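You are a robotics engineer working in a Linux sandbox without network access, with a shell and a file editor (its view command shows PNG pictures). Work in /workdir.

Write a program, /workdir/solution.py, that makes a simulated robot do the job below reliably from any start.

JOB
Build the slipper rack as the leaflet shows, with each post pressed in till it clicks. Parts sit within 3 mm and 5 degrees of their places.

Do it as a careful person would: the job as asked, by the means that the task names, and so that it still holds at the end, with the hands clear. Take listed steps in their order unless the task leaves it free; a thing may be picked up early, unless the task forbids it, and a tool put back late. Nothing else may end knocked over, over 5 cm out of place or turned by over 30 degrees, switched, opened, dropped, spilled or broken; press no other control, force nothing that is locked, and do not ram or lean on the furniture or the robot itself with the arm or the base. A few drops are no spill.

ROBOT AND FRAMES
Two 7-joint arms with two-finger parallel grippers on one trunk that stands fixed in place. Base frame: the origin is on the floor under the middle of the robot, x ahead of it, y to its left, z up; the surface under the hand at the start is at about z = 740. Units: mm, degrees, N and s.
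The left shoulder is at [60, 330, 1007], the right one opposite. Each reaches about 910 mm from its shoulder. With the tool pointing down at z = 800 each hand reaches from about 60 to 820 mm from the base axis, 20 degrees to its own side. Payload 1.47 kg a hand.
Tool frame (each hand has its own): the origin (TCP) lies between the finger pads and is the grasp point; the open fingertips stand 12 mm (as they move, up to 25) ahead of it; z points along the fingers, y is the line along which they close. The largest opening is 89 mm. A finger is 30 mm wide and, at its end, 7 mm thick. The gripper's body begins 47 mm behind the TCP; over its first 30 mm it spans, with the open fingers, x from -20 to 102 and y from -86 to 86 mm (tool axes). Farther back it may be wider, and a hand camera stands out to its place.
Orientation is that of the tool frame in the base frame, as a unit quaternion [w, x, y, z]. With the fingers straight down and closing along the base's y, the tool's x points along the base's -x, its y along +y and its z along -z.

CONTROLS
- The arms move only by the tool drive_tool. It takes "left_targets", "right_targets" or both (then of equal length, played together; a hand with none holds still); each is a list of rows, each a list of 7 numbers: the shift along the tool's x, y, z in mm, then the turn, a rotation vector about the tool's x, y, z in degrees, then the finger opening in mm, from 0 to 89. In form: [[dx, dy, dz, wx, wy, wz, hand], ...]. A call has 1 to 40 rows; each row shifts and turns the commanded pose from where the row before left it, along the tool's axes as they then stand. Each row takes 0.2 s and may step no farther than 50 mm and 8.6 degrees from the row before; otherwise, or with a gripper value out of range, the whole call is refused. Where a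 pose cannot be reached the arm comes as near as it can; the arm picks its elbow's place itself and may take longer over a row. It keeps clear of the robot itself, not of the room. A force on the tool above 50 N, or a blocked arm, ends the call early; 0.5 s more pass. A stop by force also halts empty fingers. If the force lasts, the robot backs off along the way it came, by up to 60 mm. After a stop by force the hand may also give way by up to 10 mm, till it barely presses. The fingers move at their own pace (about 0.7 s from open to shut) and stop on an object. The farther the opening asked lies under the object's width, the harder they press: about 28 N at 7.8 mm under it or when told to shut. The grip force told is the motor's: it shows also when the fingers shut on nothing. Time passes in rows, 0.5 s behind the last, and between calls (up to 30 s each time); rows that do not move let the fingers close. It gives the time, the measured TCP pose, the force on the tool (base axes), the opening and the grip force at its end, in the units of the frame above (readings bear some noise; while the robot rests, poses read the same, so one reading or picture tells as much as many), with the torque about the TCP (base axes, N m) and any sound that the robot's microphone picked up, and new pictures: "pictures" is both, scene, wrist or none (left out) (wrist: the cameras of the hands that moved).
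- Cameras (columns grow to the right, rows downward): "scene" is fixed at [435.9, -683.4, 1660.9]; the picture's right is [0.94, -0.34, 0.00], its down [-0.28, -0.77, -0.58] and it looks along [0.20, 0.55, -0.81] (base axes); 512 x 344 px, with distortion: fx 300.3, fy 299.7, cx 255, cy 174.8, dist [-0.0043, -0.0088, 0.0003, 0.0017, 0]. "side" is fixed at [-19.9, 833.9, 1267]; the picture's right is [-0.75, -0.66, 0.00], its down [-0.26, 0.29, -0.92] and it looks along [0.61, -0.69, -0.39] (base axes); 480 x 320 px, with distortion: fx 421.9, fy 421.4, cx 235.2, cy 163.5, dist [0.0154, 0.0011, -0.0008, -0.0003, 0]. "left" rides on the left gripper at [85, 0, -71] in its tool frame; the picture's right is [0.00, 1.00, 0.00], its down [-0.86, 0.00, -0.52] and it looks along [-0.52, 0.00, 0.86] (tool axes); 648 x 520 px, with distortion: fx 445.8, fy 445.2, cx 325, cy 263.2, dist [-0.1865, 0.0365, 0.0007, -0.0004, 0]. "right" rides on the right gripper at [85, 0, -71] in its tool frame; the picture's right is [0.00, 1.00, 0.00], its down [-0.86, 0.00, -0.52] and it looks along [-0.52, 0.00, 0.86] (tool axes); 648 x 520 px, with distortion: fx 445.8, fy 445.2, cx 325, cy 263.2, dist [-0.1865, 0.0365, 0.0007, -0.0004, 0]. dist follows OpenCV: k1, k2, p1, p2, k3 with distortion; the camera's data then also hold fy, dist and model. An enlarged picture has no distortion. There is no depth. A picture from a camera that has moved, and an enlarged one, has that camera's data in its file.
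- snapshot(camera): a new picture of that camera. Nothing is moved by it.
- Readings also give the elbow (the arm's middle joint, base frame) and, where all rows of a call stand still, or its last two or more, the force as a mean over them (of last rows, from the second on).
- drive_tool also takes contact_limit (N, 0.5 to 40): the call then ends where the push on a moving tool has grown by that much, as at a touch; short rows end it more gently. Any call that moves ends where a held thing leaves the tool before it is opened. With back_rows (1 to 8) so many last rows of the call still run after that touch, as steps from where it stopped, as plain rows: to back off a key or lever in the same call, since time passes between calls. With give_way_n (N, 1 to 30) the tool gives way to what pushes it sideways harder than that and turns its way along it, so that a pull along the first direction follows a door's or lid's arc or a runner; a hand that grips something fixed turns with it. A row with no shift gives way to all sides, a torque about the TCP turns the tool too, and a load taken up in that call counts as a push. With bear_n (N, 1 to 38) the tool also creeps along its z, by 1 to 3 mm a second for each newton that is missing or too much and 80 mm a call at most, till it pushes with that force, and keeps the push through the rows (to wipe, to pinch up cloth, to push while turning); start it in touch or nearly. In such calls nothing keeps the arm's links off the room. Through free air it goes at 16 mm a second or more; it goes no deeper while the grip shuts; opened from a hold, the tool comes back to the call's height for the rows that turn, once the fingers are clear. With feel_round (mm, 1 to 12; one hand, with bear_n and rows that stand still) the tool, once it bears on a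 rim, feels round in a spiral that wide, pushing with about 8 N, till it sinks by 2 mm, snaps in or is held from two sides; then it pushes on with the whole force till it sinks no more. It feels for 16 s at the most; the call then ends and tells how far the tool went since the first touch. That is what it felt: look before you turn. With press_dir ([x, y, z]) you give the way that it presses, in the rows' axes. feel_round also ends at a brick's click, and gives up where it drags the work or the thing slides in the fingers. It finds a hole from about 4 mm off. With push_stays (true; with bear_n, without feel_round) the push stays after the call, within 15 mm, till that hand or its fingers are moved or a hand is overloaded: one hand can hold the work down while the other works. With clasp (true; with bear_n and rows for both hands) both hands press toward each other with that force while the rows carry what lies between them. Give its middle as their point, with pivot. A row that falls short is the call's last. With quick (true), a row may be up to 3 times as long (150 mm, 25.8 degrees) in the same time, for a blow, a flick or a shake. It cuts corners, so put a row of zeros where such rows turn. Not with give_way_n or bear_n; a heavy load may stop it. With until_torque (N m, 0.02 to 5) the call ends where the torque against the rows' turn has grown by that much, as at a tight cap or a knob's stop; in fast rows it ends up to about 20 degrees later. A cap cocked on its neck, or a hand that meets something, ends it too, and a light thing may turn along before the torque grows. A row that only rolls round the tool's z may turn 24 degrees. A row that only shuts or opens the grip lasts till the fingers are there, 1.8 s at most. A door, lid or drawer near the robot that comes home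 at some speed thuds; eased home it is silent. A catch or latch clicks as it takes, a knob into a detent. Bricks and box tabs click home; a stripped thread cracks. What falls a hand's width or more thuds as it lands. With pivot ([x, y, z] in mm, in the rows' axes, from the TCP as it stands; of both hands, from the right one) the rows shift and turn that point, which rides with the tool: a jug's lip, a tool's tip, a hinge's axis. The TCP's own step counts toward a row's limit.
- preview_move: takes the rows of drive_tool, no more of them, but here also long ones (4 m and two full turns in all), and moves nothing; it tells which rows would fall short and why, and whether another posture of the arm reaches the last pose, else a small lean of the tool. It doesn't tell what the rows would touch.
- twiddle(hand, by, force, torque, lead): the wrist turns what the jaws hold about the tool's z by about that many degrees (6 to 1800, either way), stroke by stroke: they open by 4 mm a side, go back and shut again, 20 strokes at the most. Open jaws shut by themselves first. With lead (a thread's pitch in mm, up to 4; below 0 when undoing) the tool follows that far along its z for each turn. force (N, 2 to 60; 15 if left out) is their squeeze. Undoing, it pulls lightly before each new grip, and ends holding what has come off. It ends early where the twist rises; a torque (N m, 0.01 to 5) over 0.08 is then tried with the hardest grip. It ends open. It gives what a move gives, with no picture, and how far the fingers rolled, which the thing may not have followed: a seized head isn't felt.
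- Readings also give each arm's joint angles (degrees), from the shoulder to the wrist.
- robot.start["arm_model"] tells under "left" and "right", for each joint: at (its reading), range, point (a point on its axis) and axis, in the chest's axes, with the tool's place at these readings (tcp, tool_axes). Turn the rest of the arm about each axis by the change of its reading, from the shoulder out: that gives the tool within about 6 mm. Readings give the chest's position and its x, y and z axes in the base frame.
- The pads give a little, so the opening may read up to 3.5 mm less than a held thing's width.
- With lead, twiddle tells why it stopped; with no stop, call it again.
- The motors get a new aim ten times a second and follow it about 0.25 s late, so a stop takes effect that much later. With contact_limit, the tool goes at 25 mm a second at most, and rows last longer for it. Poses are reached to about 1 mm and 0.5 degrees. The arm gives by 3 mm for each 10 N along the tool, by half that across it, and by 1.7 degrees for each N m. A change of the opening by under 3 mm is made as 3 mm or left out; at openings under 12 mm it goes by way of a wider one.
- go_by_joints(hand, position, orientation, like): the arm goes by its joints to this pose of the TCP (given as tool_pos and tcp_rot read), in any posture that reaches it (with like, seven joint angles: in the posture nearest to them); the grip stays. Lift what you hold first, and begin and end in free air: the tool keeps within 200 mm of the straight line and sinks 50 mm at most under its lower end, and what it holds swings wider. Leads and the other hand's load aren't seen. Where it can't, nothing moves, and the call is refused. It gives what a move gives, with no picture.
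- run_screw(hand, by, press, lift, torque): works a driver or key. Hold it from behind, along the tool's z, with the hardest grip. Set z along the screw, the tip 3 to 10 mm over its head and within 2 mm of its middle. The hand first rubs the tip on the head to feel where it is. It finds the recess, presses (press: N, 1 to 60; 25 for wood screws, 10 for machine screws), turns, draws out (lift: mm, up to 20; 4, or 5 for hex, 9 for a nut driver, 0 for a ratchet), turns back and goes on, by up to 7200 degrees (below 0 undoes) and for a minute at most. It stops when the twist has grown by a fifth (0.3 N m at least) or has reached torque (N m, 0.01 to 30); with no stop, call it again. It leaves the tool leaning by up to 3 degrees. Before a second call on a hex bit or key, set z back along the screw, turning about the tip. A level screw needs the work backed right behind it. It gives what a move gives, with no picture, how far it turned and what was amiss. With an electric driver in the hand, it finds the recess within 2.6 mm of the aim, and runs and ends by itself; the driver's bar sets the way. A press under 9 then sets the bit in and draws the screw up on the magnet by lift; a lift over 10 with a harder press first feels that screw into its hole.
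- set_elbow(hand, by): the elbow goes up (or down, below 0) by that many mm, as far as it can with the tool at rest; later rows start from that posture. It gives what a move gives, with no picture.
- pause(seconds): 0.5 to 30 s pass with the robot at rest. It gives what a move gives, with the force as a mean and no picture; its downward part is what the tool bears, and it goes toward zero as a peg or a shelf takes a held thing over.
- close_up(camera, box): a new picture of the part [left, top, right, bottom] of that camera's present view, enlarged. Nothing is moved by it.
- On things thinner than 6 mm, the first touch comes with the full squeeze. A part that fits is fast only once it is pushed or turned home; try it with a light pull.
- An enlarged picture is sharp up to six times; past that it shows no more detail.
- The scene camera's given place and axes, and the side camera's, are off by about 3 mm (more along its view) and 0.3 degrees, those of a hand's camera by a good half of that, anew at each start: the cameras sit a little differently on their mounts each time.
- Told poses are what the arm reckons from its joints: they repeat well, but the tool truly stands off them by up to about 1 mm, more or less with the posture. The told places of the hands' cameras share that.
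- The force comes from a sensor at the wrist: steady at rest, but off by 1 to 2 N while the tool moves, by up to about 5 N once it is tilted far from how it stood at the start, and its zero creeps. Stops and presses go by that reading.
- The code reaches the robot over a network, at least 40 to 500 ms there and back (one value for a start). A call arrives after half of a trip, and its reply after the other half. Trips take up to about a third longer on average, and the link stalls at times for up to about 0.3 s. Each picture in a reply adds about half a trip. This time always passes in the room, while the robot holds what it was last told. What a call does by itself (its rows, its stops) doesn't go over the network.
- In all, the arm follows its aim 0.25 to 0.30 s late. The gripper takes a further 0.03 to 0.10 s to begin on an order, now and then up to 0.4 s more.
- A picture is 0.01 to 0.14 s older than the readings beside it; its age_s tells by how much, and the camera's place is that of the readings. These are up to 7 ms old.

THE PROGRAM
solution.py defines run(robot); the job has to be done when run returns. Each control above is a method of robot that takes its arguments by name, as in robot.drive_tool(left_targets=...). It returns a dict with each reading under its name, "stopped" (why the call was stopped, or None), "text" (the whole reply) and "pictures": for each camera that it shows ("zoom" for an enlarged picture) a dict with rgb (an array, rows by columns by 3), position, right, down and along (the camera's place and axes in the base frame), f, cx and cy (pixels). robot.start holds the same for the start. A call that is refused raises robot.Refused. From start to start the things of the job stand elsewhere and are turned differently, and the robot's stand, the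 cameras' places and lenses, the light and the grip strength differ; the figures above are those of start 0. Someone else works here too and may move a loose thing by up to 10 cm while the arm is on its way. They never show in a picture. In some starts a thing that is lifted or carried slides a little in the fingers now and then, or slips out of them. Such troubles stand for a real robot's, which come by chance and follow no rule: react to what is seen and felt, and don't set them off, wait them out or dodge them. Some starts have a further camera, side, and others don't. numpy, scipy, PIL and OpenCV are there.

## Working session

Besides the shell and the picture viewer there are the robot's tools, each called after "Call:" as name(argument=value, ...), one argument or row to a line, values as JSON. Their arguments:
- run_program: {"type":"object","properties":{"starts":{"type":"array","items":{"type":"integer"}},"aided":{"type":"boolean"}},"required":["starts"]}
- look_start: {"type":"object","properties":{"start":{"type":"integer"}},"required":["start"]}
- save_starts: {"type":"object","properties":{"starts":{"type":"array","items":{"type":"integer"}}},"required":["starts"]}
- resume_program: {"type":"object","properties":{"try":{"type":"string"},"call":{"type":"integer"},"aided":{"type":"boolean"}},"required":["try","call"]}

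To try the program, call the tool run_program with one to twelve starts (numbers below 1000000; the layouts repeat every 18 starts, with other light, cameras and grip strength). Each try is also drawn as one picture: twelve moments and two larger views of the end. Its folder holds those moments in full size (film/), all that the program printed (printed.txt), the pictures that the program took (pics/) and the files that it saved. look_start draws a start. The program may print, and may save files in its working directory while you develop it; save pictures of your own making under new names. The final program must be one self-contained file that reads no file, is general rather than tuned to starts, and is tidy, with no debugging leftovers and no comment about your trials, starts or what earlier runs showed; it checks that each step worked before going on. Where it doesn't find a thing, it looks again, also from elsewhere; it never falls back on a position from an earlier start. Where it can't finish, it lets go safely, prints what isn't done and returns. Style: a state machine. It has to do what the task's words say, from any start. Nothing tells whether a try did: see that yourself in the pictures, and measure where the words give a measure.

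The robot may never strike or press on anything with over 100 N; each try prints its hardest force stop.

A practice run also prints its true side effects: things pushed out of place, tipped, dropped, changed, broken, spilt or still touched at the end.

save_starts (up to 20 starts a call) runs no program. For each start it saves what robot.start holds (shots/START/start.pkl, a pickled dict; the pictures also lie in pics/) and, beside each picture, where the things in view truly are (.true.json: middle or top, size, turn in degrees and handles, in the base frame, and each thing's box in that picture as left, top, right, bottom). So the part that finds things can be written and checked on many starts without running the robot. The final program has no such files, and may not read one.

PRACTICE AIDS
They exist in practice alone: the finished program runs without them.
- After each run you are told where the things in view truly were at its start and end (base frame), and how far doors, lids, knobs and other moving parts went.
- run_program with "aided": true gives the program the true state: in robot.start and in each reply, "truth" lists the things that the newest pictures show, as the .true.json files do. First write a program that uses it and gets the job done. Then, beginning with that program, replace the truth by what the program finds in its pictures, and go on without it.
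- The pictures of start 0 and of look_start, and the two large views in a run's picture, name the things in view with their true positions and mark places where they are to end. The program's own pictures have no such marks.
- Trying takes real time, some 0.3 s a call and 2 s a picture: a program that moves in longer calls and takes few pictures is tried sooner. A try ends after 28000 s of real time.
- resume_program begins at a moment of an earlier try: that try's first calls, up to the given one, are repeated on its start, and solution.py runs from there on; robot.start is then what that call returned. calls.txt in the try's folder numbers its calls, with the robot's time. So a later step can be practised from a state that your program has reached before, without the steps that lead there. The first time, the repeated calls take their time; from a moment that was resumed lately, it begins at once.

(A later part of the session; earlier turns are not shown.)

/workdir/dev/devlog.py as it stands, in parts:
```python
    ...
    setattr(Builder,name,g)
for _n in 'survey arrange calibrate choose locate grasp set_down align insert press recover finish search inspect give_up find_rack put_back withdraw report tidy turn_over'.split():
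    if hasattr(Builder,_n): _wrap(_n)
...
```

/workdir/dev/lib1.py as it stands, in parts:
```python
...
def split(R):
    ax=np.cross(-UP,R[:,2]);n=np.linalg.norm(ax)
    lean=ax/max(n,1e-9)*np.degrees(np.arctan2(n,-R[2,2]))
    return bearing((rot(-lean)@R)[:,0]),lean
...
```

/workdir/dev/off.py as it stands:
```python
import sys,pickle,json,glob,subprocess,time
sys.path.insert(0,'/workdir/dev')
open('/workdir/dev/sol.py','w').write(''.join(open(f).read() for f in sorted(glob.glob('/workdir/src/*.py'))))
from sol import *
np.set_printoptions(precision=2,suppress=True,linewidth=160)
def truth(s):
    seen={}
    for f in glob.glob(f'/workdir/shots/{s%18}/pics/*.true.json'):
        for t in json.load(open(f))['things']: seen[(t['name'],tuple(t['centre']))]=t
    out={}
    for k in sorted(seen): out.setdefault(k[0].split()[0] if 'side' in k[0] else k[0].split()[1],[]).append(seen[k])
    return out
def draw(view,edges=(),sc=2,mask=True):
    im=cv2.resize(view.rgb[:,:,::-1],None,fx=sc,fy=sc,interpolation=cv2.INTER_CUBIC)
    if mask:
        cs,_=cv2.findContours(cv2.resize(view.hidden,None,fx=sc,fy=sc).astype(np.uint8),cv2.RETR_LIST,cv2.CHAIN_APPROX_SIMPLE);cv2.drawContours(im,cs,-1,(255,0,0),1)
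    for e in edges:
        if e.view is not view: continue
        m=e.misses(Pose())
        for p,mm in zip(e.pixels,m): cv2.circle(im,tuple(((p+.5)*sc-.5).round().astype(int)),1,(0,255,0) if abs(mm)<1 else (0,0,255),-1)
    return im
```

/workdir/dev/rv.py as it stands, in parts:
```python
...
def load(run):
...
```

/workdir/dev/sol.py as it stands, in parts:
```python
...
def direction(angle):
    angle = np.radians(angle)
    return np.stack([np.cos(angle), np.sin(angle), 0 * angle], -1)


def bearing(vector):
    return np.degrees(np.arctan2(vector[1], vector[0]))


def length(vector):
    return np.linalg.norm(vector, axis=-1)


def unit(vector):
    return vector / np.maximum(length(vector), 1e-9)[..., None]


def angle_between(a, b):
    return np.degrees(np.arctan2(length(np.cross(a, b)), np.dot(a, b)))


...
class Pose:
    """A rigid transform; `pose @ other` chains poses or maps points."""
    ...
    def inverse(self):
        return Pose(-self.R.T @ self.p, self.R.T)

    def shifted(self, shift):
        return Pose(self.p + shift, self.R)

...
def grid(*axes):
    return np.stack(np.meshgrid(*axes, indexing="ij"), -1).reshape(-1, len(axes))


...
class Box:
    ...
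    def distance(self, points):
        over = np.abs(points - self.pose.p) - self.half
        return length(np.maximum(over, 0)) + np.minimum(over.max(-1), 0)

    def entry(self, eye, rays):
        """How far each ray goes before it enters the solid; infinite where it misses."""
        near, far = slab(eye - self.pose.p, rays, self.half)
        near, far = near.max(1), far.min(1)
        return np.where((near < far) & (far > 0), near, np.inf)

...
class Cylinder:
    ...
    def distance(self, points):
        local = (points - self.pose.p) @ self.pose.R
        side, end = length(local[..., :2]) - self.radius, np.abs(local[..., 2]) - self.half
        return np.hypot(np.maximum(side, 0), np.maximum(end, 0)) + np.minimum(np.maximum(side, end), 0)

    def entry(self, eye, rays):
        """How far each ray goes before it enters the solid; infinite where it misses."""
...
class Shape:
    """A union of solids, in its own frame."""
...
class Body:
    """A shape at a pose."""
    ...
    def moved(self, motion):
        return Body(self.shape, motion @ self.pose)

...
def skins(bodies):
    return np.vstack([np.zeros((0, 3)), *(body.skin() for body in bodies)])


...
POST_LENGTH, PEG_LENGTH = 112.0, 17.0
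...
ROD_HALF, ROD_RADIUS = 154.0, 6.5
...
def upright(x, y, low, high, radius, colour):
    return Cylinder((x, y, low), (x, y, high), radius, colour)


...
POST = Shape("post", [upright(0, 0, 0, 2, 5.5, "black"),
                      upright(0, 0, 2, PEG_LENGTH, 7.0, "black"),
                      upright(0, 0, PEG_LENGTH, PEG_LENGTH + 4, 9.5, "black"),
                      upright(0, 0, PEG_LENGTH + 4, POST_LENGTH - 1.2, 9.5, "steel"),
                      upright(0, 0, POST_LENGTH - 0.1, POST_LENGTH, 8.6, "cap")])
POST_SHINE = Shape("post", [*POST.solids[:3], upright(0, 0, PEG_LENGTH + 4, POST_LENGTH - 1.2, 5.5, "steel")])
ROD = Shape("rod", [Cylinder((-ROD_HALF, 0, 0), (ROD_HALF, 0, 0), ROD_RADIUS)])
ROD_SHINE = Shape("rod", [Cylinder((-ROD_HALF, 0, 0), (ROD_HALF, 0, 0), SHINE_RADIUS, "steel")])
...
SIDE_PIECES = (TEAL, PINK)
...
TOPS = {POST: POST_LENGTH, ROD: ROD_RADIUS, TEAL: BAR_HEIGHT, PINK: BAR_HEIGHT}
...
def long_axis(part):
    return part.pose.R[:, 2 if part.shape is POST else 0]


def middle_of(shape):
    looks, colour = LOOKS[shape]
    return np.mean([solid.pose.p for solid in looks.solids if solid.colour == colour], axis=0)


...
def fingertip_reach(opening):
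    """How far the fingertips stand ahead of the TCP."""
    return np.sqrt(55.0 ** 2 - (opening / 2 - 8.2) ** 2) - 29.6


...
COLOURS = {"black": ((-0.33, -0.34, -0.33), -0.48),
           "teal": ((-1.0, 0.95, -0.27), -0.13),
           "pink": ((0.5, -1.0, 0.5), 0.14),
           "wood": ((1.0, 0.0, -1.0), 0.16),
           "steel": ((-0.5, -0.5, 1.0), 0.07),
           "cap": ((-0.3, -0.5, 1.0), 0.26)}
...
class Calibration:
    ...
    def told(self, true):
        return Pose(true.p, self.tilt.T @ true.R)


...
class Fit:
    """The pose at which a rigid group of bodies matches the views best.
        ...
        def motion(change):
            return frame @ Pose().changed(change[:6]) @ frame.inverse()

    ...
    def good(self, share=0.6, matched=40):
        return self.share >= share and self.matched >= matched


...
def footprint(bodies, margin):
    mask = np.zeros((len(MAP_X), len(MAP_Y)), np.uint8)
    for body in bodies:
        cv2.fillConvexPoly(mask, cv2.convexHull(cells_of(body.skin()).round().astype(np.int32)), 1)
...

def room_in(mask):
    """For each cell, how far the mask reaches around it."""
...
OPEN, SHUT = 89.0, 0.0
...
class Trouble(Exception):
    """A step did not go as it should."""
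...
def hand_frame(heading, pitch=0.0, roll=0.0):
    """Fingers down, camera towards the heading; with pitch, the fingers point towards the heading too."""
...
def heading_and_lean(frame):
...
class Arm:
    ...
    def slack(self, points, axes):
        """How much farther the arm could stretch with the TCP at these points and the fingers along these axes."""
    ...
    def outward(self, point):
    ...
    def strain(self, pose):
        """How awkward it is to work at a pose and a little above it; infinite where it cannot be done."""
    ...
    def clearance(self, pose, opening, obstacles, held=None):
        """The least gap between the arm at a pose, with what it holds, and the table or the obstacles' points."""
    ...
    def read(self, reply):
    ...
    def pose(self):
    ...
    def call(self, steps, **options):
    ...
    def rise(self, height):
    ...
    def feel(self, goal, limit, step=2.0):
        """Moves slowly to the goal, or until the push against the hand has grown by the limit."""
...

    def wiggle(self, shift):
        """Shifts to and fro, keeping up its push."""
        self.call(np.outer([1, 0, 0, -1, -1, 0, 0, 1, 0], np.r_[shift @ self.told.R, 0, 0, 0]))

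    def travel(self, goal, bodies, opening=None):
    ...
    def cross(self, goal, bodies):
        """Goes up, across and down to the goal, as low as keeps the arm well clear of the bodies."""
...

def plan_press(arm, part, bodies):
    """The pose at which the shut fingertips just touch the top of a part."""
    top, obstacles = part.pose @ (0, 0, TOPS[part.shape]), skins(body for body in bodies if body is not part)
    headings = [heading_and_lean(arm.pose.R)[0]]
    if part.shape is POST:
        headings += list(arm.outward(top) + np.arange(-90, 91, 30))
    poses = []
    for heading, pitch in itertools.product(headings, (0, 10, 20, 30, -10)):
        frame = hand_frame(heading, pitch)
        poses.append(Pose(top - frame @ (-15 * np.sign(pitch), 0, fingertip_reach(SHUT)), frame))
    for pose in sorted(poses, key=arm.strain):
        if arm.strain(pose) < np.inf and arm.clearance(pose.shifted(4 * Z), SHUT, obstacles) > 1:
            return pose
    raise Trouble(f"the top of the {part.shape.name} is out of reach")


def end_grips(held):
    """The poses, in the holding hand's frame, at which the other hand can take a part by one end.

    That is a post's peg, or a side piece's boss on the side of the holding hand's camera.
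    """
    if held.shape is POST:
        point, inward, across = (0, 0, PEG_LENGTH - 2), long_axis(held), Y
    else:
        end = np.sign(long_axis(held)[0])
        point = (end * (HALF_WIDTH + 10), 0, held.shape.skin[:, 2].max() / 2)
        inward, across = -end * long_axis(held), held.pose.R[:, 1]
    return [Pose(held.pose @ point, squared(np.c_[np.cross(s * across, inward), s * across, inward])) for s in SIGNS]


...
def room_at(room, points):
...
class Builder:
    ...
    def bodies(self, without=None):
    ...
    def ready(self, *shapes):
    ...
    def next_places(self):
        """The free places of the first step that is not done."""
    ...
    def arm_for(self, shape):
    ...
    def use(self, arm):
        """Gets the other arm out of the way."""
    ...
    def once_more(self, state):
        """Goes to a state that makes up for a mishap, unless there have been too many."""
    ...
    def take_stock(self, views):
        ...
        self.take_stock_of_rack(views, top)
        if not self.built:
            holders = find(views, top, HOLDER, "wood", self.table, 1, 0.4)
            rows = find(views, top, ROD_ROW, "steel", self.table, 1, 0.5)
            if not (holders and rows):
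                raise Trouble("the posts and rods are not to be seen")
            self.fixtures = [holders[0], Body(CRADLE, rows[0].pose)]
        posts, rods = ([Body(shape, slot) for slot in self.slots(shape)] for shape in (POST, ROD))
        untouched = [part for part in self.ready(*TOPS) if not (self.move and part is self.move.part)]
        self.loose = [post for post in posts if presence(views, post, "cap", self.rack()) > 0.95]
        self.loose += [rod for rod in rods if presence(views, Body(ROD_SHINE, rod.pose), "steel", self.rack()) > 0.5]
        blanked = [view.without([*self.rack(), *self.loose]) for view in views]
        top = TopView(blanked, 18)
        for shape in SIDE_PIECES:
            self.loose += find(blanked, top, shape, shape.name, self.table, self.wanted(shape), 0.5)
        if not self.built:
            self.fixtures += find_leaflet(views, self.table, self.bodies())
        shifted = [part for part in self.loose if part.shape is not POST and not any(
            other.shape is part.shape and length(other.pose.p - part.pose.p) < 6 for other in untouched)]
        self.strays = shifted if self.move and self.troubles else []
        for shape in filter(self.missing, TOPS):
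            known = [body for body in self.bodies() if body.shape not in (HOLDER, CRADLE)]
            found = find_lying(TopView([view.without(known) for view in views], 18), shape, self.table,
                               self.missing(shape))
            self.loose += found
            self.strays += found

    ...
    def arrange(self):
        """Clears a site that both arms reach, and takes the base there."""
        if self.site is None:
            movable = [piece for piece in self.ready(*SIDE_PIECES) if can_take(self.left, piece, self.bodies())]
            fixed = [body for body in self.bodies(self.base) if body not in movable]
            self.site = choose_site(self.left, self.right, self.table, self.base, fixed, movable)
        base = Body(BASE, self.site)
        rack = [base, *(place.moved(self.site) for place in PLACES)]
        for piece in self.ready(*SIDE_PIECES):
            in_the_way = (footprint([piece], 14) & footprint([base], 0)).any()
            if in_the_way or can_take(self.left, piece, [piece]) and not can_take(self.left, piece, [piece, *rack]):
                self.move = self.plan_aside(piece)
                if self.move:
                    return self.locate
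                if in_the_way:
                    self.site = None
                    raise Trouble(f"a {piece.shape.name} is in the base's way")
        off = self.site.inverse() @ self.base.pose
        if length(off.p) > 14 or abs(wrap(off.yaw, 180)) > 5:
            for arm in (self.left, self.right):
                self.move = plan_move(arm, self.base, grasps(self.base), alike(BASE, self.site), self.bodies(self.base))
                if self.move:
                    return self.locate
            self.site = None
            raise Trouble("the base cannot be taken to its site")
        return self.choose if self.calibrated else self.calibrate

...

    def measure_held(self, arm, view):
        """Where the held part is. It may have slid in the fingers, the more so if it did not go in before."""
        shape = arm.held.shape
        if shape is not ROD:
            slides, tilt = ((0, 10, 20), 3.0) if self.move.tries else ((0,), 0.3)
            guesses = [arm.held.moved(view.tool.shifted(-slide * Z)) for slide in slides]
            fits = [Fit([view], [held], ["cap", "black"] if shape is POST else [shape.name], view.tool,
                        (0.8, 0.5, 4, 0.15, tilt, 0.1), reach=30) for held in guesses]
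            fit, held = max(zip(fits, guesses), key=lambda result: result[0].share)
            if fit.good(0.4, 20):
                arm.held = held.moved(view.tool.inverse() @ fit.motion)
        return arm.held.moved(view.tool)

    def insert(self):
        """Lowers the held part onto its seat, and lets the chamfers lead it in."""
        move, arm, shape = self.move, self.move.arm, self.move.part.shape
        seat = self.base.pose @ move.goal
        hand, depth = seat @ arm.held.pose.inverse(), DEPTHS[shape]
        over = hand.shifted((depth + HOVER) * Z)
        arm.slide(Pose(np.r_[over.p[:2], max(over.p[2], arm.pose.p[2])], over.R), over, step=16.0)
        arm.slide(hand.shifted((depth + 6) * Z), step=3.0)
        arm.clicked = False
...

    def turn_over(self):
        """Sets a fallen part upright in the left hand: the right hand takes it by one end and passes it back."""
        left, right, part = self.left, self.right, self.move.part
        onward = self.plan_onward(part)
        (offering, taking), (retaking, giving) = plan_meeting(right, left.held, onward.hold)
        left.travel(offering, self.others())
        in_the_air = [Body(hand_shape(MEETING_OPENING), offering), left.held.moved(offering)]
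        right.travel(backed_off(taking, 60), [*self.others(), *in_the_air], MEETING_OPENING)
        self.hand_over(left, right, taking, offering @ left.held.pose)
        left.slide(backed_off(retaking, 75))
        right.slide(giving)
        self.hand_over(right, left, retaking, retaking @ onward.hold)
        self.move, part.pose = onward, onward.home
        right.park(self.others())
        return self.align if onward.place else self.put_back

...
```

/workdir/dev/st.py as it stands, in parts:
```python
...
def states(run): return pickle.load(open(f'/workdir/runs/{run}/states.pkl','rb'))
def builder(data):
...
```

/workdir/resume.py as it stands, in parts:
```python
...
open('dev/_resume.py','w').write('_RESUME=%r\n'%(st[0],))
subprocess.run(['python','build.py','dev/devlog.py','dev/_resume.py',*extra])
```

View /workdir/v/a.png

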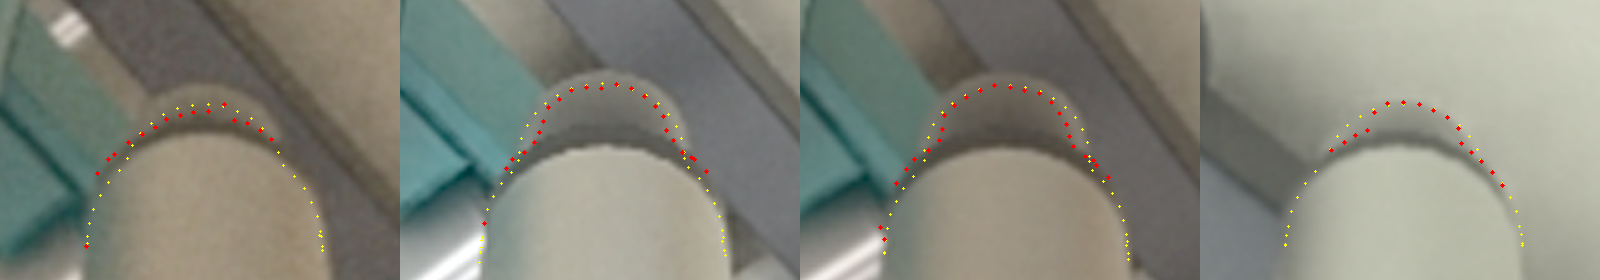

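```bash
cd /workdir; cat > dev/t14.py <<'E'
from rv import *
import sol
sol.COLOURS['bright']=((0.33,0.34,0.33),0.48)
def held_shape(h): return Shape('post',[upright(0,0,h,h+1,9.5,'bright'),upright(0,0,h+1,POST_LENGTH-1.2,9.5,'steel'),POST.solids[-1]])
rows=[]
for run in sorted(glob.glob('/workdir/runs/03[589]_start1*')):
    run=run.split('/')[-1];last=None
    for i,v in enumerate(load(run)):
        first=last!='align';last=v.state
        if not(v.state=='align' and v.held.shape is POST and first): continue
        ax=v.held.pose.R[:,2];fx=unit(v.tool.R[:,0]-ax*(ax@v.tool.R[:,0]));fy=np.cross(ax,fx)
        pitch=angle_between(-v.tool.R[:,2],ax)
        pts=v.held.pose@np.array([[0,0,0.]])+np.array([a*fx+b*fy for a in(7,10) for b in(-5,0,5)])
        behind=np.mean([np.isfinite(b.entry(v.camera.p,unit(pts-v.camera.p))) for b in v.rack],axis=1).max()
        r=[pitch,behind]
        for sh,cols in ((POST,['cap','black']),(held_shape(21),['cap','bright'])):
            f=Fit([v],[Body(sh,v.held.pose)],cols,v.tool,(0.8,0.5,4,0.15,0.3,0.1),reach=30)
            d=(f.motion@v.held.pose).p-v.held.pose.p
            r+=[d@fx,d@fy,d@ax,f.share,f.matched]
        rows.append((run,i,r))
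pickle.dump(rows,open('/workdir/v/t14.pkl','wb'))
a=np.array([r[2] for r in rows])
for p in(0,10,20,30):
  for bh in(0,1):
    m=(abs(a[:,0]-p)<4)&((a[:,1]>0)==bh)
    if m.any(): print(p,bh,m.sum(),'old',a[m,2:7].mean(0),a[m,2:5].std(0),'new',a[m,7:].mean(0),a[m,7:10].std(0),'dx sd %.2f'%(a[m,2]-a[m,7]).std())
for run,i,r in rows:
    if (run[4:],i) in (('start132',79),('start115',51),('start120',68),('start106',73),('start133',57)): print(run,i,np.array(r))
E
time python dev/t14.py
```

```text
0 0 189 old [-0.26 -0.03  1.01  0.77 44.9 ] [0.68 0.39 0.89] new [ 0.06  0.07  1.14  0.74 36.51] [0.71 0.33 0.87] dx sd 0.16
0 1 14 old [-0.65 -0.06  1.23  0.6  35.07] [0.72 0.26 0.86] new [ 0.15  0.01  1.2   0.83 41.36] [0.44 0.32 0.57] dx sd 0.61
10 0 64 old [-0.91 -0.04  0.61  0.58 32.22] [0.72 0.37 1.22] new [-0.61  0.07  0.63  0.53 27.31] [0.69 0.29 1.28] dx sd 0.41
10 1 20 old [-1.47  0.07  0.46  0.48 26.8 ] [1.29 0.42 1.15] new [-0.38  0.06  0.89  0.74 37.5 ] [0.66 0.24 1.09] dx sd 0.99
20 1 2 old [ 0.69 -0.26  0.52  0.31 19.  ] [1.72 0.77 0.8 ] new [-0.61 -0.22 -0.4   0.54 34.  ] [0.18 0.06 0.22] dx sd 1.54
035_start106 73 [10.    0.   -1.85  0.34 -3.28  0.72 43.    0.91  0.08 -2.23  0.87 46.  ]
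038_start115 51 [ 0.    0.67 -1.37  0.08  0.59  0.51 30.    0.28 -0.09  0.98  0.82 40.  ]
038_start120 68 [ 0.    0.83 -1.9   0.31  0.75  0.59 34.   -0.15  0.38  1.24  0.9  44.  ]
039_start132 79 [10.    0.83 -3.24  0.46  0.25  0.66 38.   -0.61  0.25  1.13  1.   51.  ]
039_start133 57 [10.    0.   -1.28  0.47 -0.63  0.62 38.   -0.95  0.34 -0.57  0.51 30.  ]
real	1m4.318s
user	1m1.845s
sys	0m2.487s
```

```bash
cd /workdir; python - <<'E'
p='src/b_parts.py';s=open(p).read()
s=s.replace('''ROD = Shape("rod", [Cylinder((-ROD_HALF, 0, 0), (ROD_HALF, 0, 0), ROD_RADIUS)])''','''POST_ENDS = Shape("post", [upright(0, 0, PEG_LENGTH + 4, PEG_LENGTH + 5, 9.5, "bright"),
                           upright(0, 0, PEG_LENGTH + 5, POST_LENGTH - 1.2, 9.5, "steel"), POST.solids[-1]])
ROD = Shape("rod", [Cylinder((-ROD_HALF, 0, 0), (ROD_HALF, 0, 0), ROD_RADIUS)])''')
open(p,'w').write(s)
p='src/c_vision.py';s=open(p).read()
s=s.replace('''           "teal": ((-1.0''','''           "bright": ((0.33, 0.34, 0.33), 0.48),
           "teal": ((-1.0''')
open(p,'w').write(s)

p='src/g_builder.py';s=open(p).read()
old=s[s.index("    def measure_held"):s.index("    def insert(self)")]
new='''    def measure_held(self, arm, view):
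        """Where the held part is. It may have slid in the fingers, the more so if it did not go in before."""
        shape = arm.held.shape
        if shape is not ROD:
            looks, colours = (POST_ENDS, ["cap", "bright"]) if shape is POST else (shape, [shape.name])
            slides, tilt = ((0, 10, 20), 3.0) if self.move.tries else ((0,), 0.3)
            guesses = [view.tool.shifted(-slide * Z) @ arm.held.pose for slide in slides]
            fits = [Fit([view], [Body(looks, pose)], colours, view.tool, (0.8, 0.5, 4, 0.15, tilt, 0.1), reach=30)
                    for pose in guesses]
            fit, pose = max(zip(fits, guesses), key=lambda result: result[0].share)
            if fit.good(0.4, 20):
                arm.held = Body(shape, view.tool.inverse() @ fit.motion @ pose)
        return arm.held.moved(view.tool)

'''
s=s.replace(old,new)
s=s.replace('''        untouched = [part for part in self.ready(*TOPS) if not (self.move and part is self.move.part)]
''','''        disturbed = self.loose and self.troubles
        untouched = [part for part in self.ready(*TOPS) if not (self.move and part is self.move.part)]
''')
s=s.replace("self.strays = shifted if self.move and self.troubles else []","self.strays = shifted if disturbed else []")
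s=s.replace('''        if self.move:
            return self.locate
        raise Trouble(f"no {shape.name} can be taken to its place")
''','''        return self.locate if self.move else self.drag
''')
s=s.replace('''    def turn_over(self):''','''    def drag(self):
        """Drags the next part, which cannot be grasped where it lies, into the open under the shut fingertips."""
        shape = self.next_places()[0].shape
        parts = [part for part in self.loose if part.shape is shape and (part in self.strays or shape in SIDE_PIECES)]
        for part, arm in itertools.product(parts, (self.left, self.right)):
            plan = plan_drag(arm, self.arm_for(shape), part, self.table, self.bodies(part))
            if plan:
                touch, shift = plan
                self.use(arm).travel(touch.shifted(25 * Z), self.bodies(), SHUT)
                if not arm.feel(touch.shifted(-8 * Z), 4, 1.5):
                    arm.wipe(shift, 6)
                arm.rise(40)
                self.unsure = True
                return self.once_more(self.survey)
        raise Trouble(f"no {shape.name} can be taken to its place")

    def turn_over(self):''')
open(p,'w').write(s)

p='src/e_arm.py';s=open(p).read()
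s=s.replace('''    def wiggle(self, shift):''','''    def wipe(self, shift, force):
        """Moves along a shift while it pushes straight down with a force."""
        count = int(length(shift) / 5)
        steps = [np.zeros(6)] * 3 + [np.r_[shift @ self.told.R / count, 0, 0, 0]] * count
        self.call(steps, bear_n=force, press_dir=[*map(float, -Z @ self.told.R)])

    def wiggle(self, shift):''')
open(p,'w').write(s)

p='src/f_planning.py';s=open(p).read()
old=s[s.index("def plan_press"):s.index("def end_grips")]
new='''def touches(arm, point, headings, pitches):
    """The poses at which an arm's shut fingertips just touch a point from above, the least awkward first."""
    poses = []
    for heading, pitch in itertools.product(headings, pitches):
        frame = hand_frame(heading, pitch)
        poses.append(Pose(point - frame @ (-15 * np.sign(pitch), 0, fingertip_reach(SHUT)), frame))
    return sorted((pose for pose in poses if arm.strain(pose) < np.inf), key=arm.strain)


def plan_press(arm, part, bodies):
    """The pose at which the shut fingertips just touch the top of a part."""
    top, obstacles = part.pose @ (0, 0, TOPS[part.shape]), skins(body for body in bodies if body is not part)
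    headings = [heading_and_lean(arm.pose.R)[0]]
    if part.shape is POST:
        headings += list(arm.outward(top) + np.arange(-90, 91, 30))
    for pose in touches(arm, top, headings, (0, 10, 20, 30, -10)):
        if arm.clearance(pose.shifted(4 * Z), SHUT, obstacles) > 1:
            return pose
    raise Trouble(f"the top of the {part.shape.name} is out of reach")


def plan_drag(arm, taker, part, table, others):
    """Where an arm's fingertips touch a part, and how far they drag it so that the taker has room for it, or None.

    Round parts are dragged along their length only.
    """
    middle, skin, obstacles = part.pose @ middle_of(part.shape), part.skin(), skins(others)
    top = np.r_[middle[:2], skin[length((skin - middle)[:, :2]) < 18, 2].max()]
    ways = grid(bearing(long_axis(part)) + np.arange(0, 360, 30 if part.shape in SIDE_PIECES else 180), (50, 90, 150))
    shifts = direction(ways[:, 0]) * ways[:, 1:]
    worth = np.minimum(room_at(room_in(table & ~footprint(others, 0)), top + shifts), 70) - 0.05 * length(shifts)
    worth += 0.5 * np.minimum(taker.slack(top + shifts, -Z), 20)
    inland = room_at(room_in(table), skin + shifts[:, None]).min(1) > 5
    poses = touches(arm, top, arm.outward(top) + np.arange(-90, 91, 30), (10, 20, 30, 40))

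    def gap(shift):
        return min(body.distance(skin + shift).min() for body in others)

    for shift in shifts[inland][np.argsort(-worth[inland])]:
        path = np.outer(np.linspace(0, 1, 11), shift)
        if min(map(gap, path)) > min(gap(0), 0) - 2:
            for pose in poses:
                if arm.strain(pose.shifted(shift)) < np.inf and all(
                        arm.clearance(pose.shifted(step + 3 * Z), SHUT, obstacles) > 1 for step in path):
                    return pose, shift
    return None


'''
s=s.replace(old,new);open(p,'w').write(s)
p='dev/devlog.py';s=open(p).read()
s=s.replace("tidy turn_over'","tidy turn_over drag'");open(p,'w').write(s)
E
cat > dev/t15.py <<'E'
from st import *
n,name,data=next(s for s in states('039_start133') if s[0]==433 and s[1]=='choose')
b=builder(data);part=b.strays[0]
for arm in(b.left,b.right):
    t=time.time();p=plan_drag(arm,b.left,part,b.table,b.bodies(part));print(p and (p[0].p,heading_and_lean(p[0].R),p[1]),time.time()-t)
E
python dev/t15.py; python resume.py 039_start133 433 choose dev/x2.py; awk 'length>120{print FILENAME": "FNR}' dev/sol.py
```

```text
(array([807.42, 426.99, 791.5 ]), (np.float64(7.39351034120237), array([  2.57, -19.83,   0.  ])), array([  1.21, 150.  ,   0.  ])) 0.24318242073059082
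None 1.6108803749084473
[(433, 'choose')]
```

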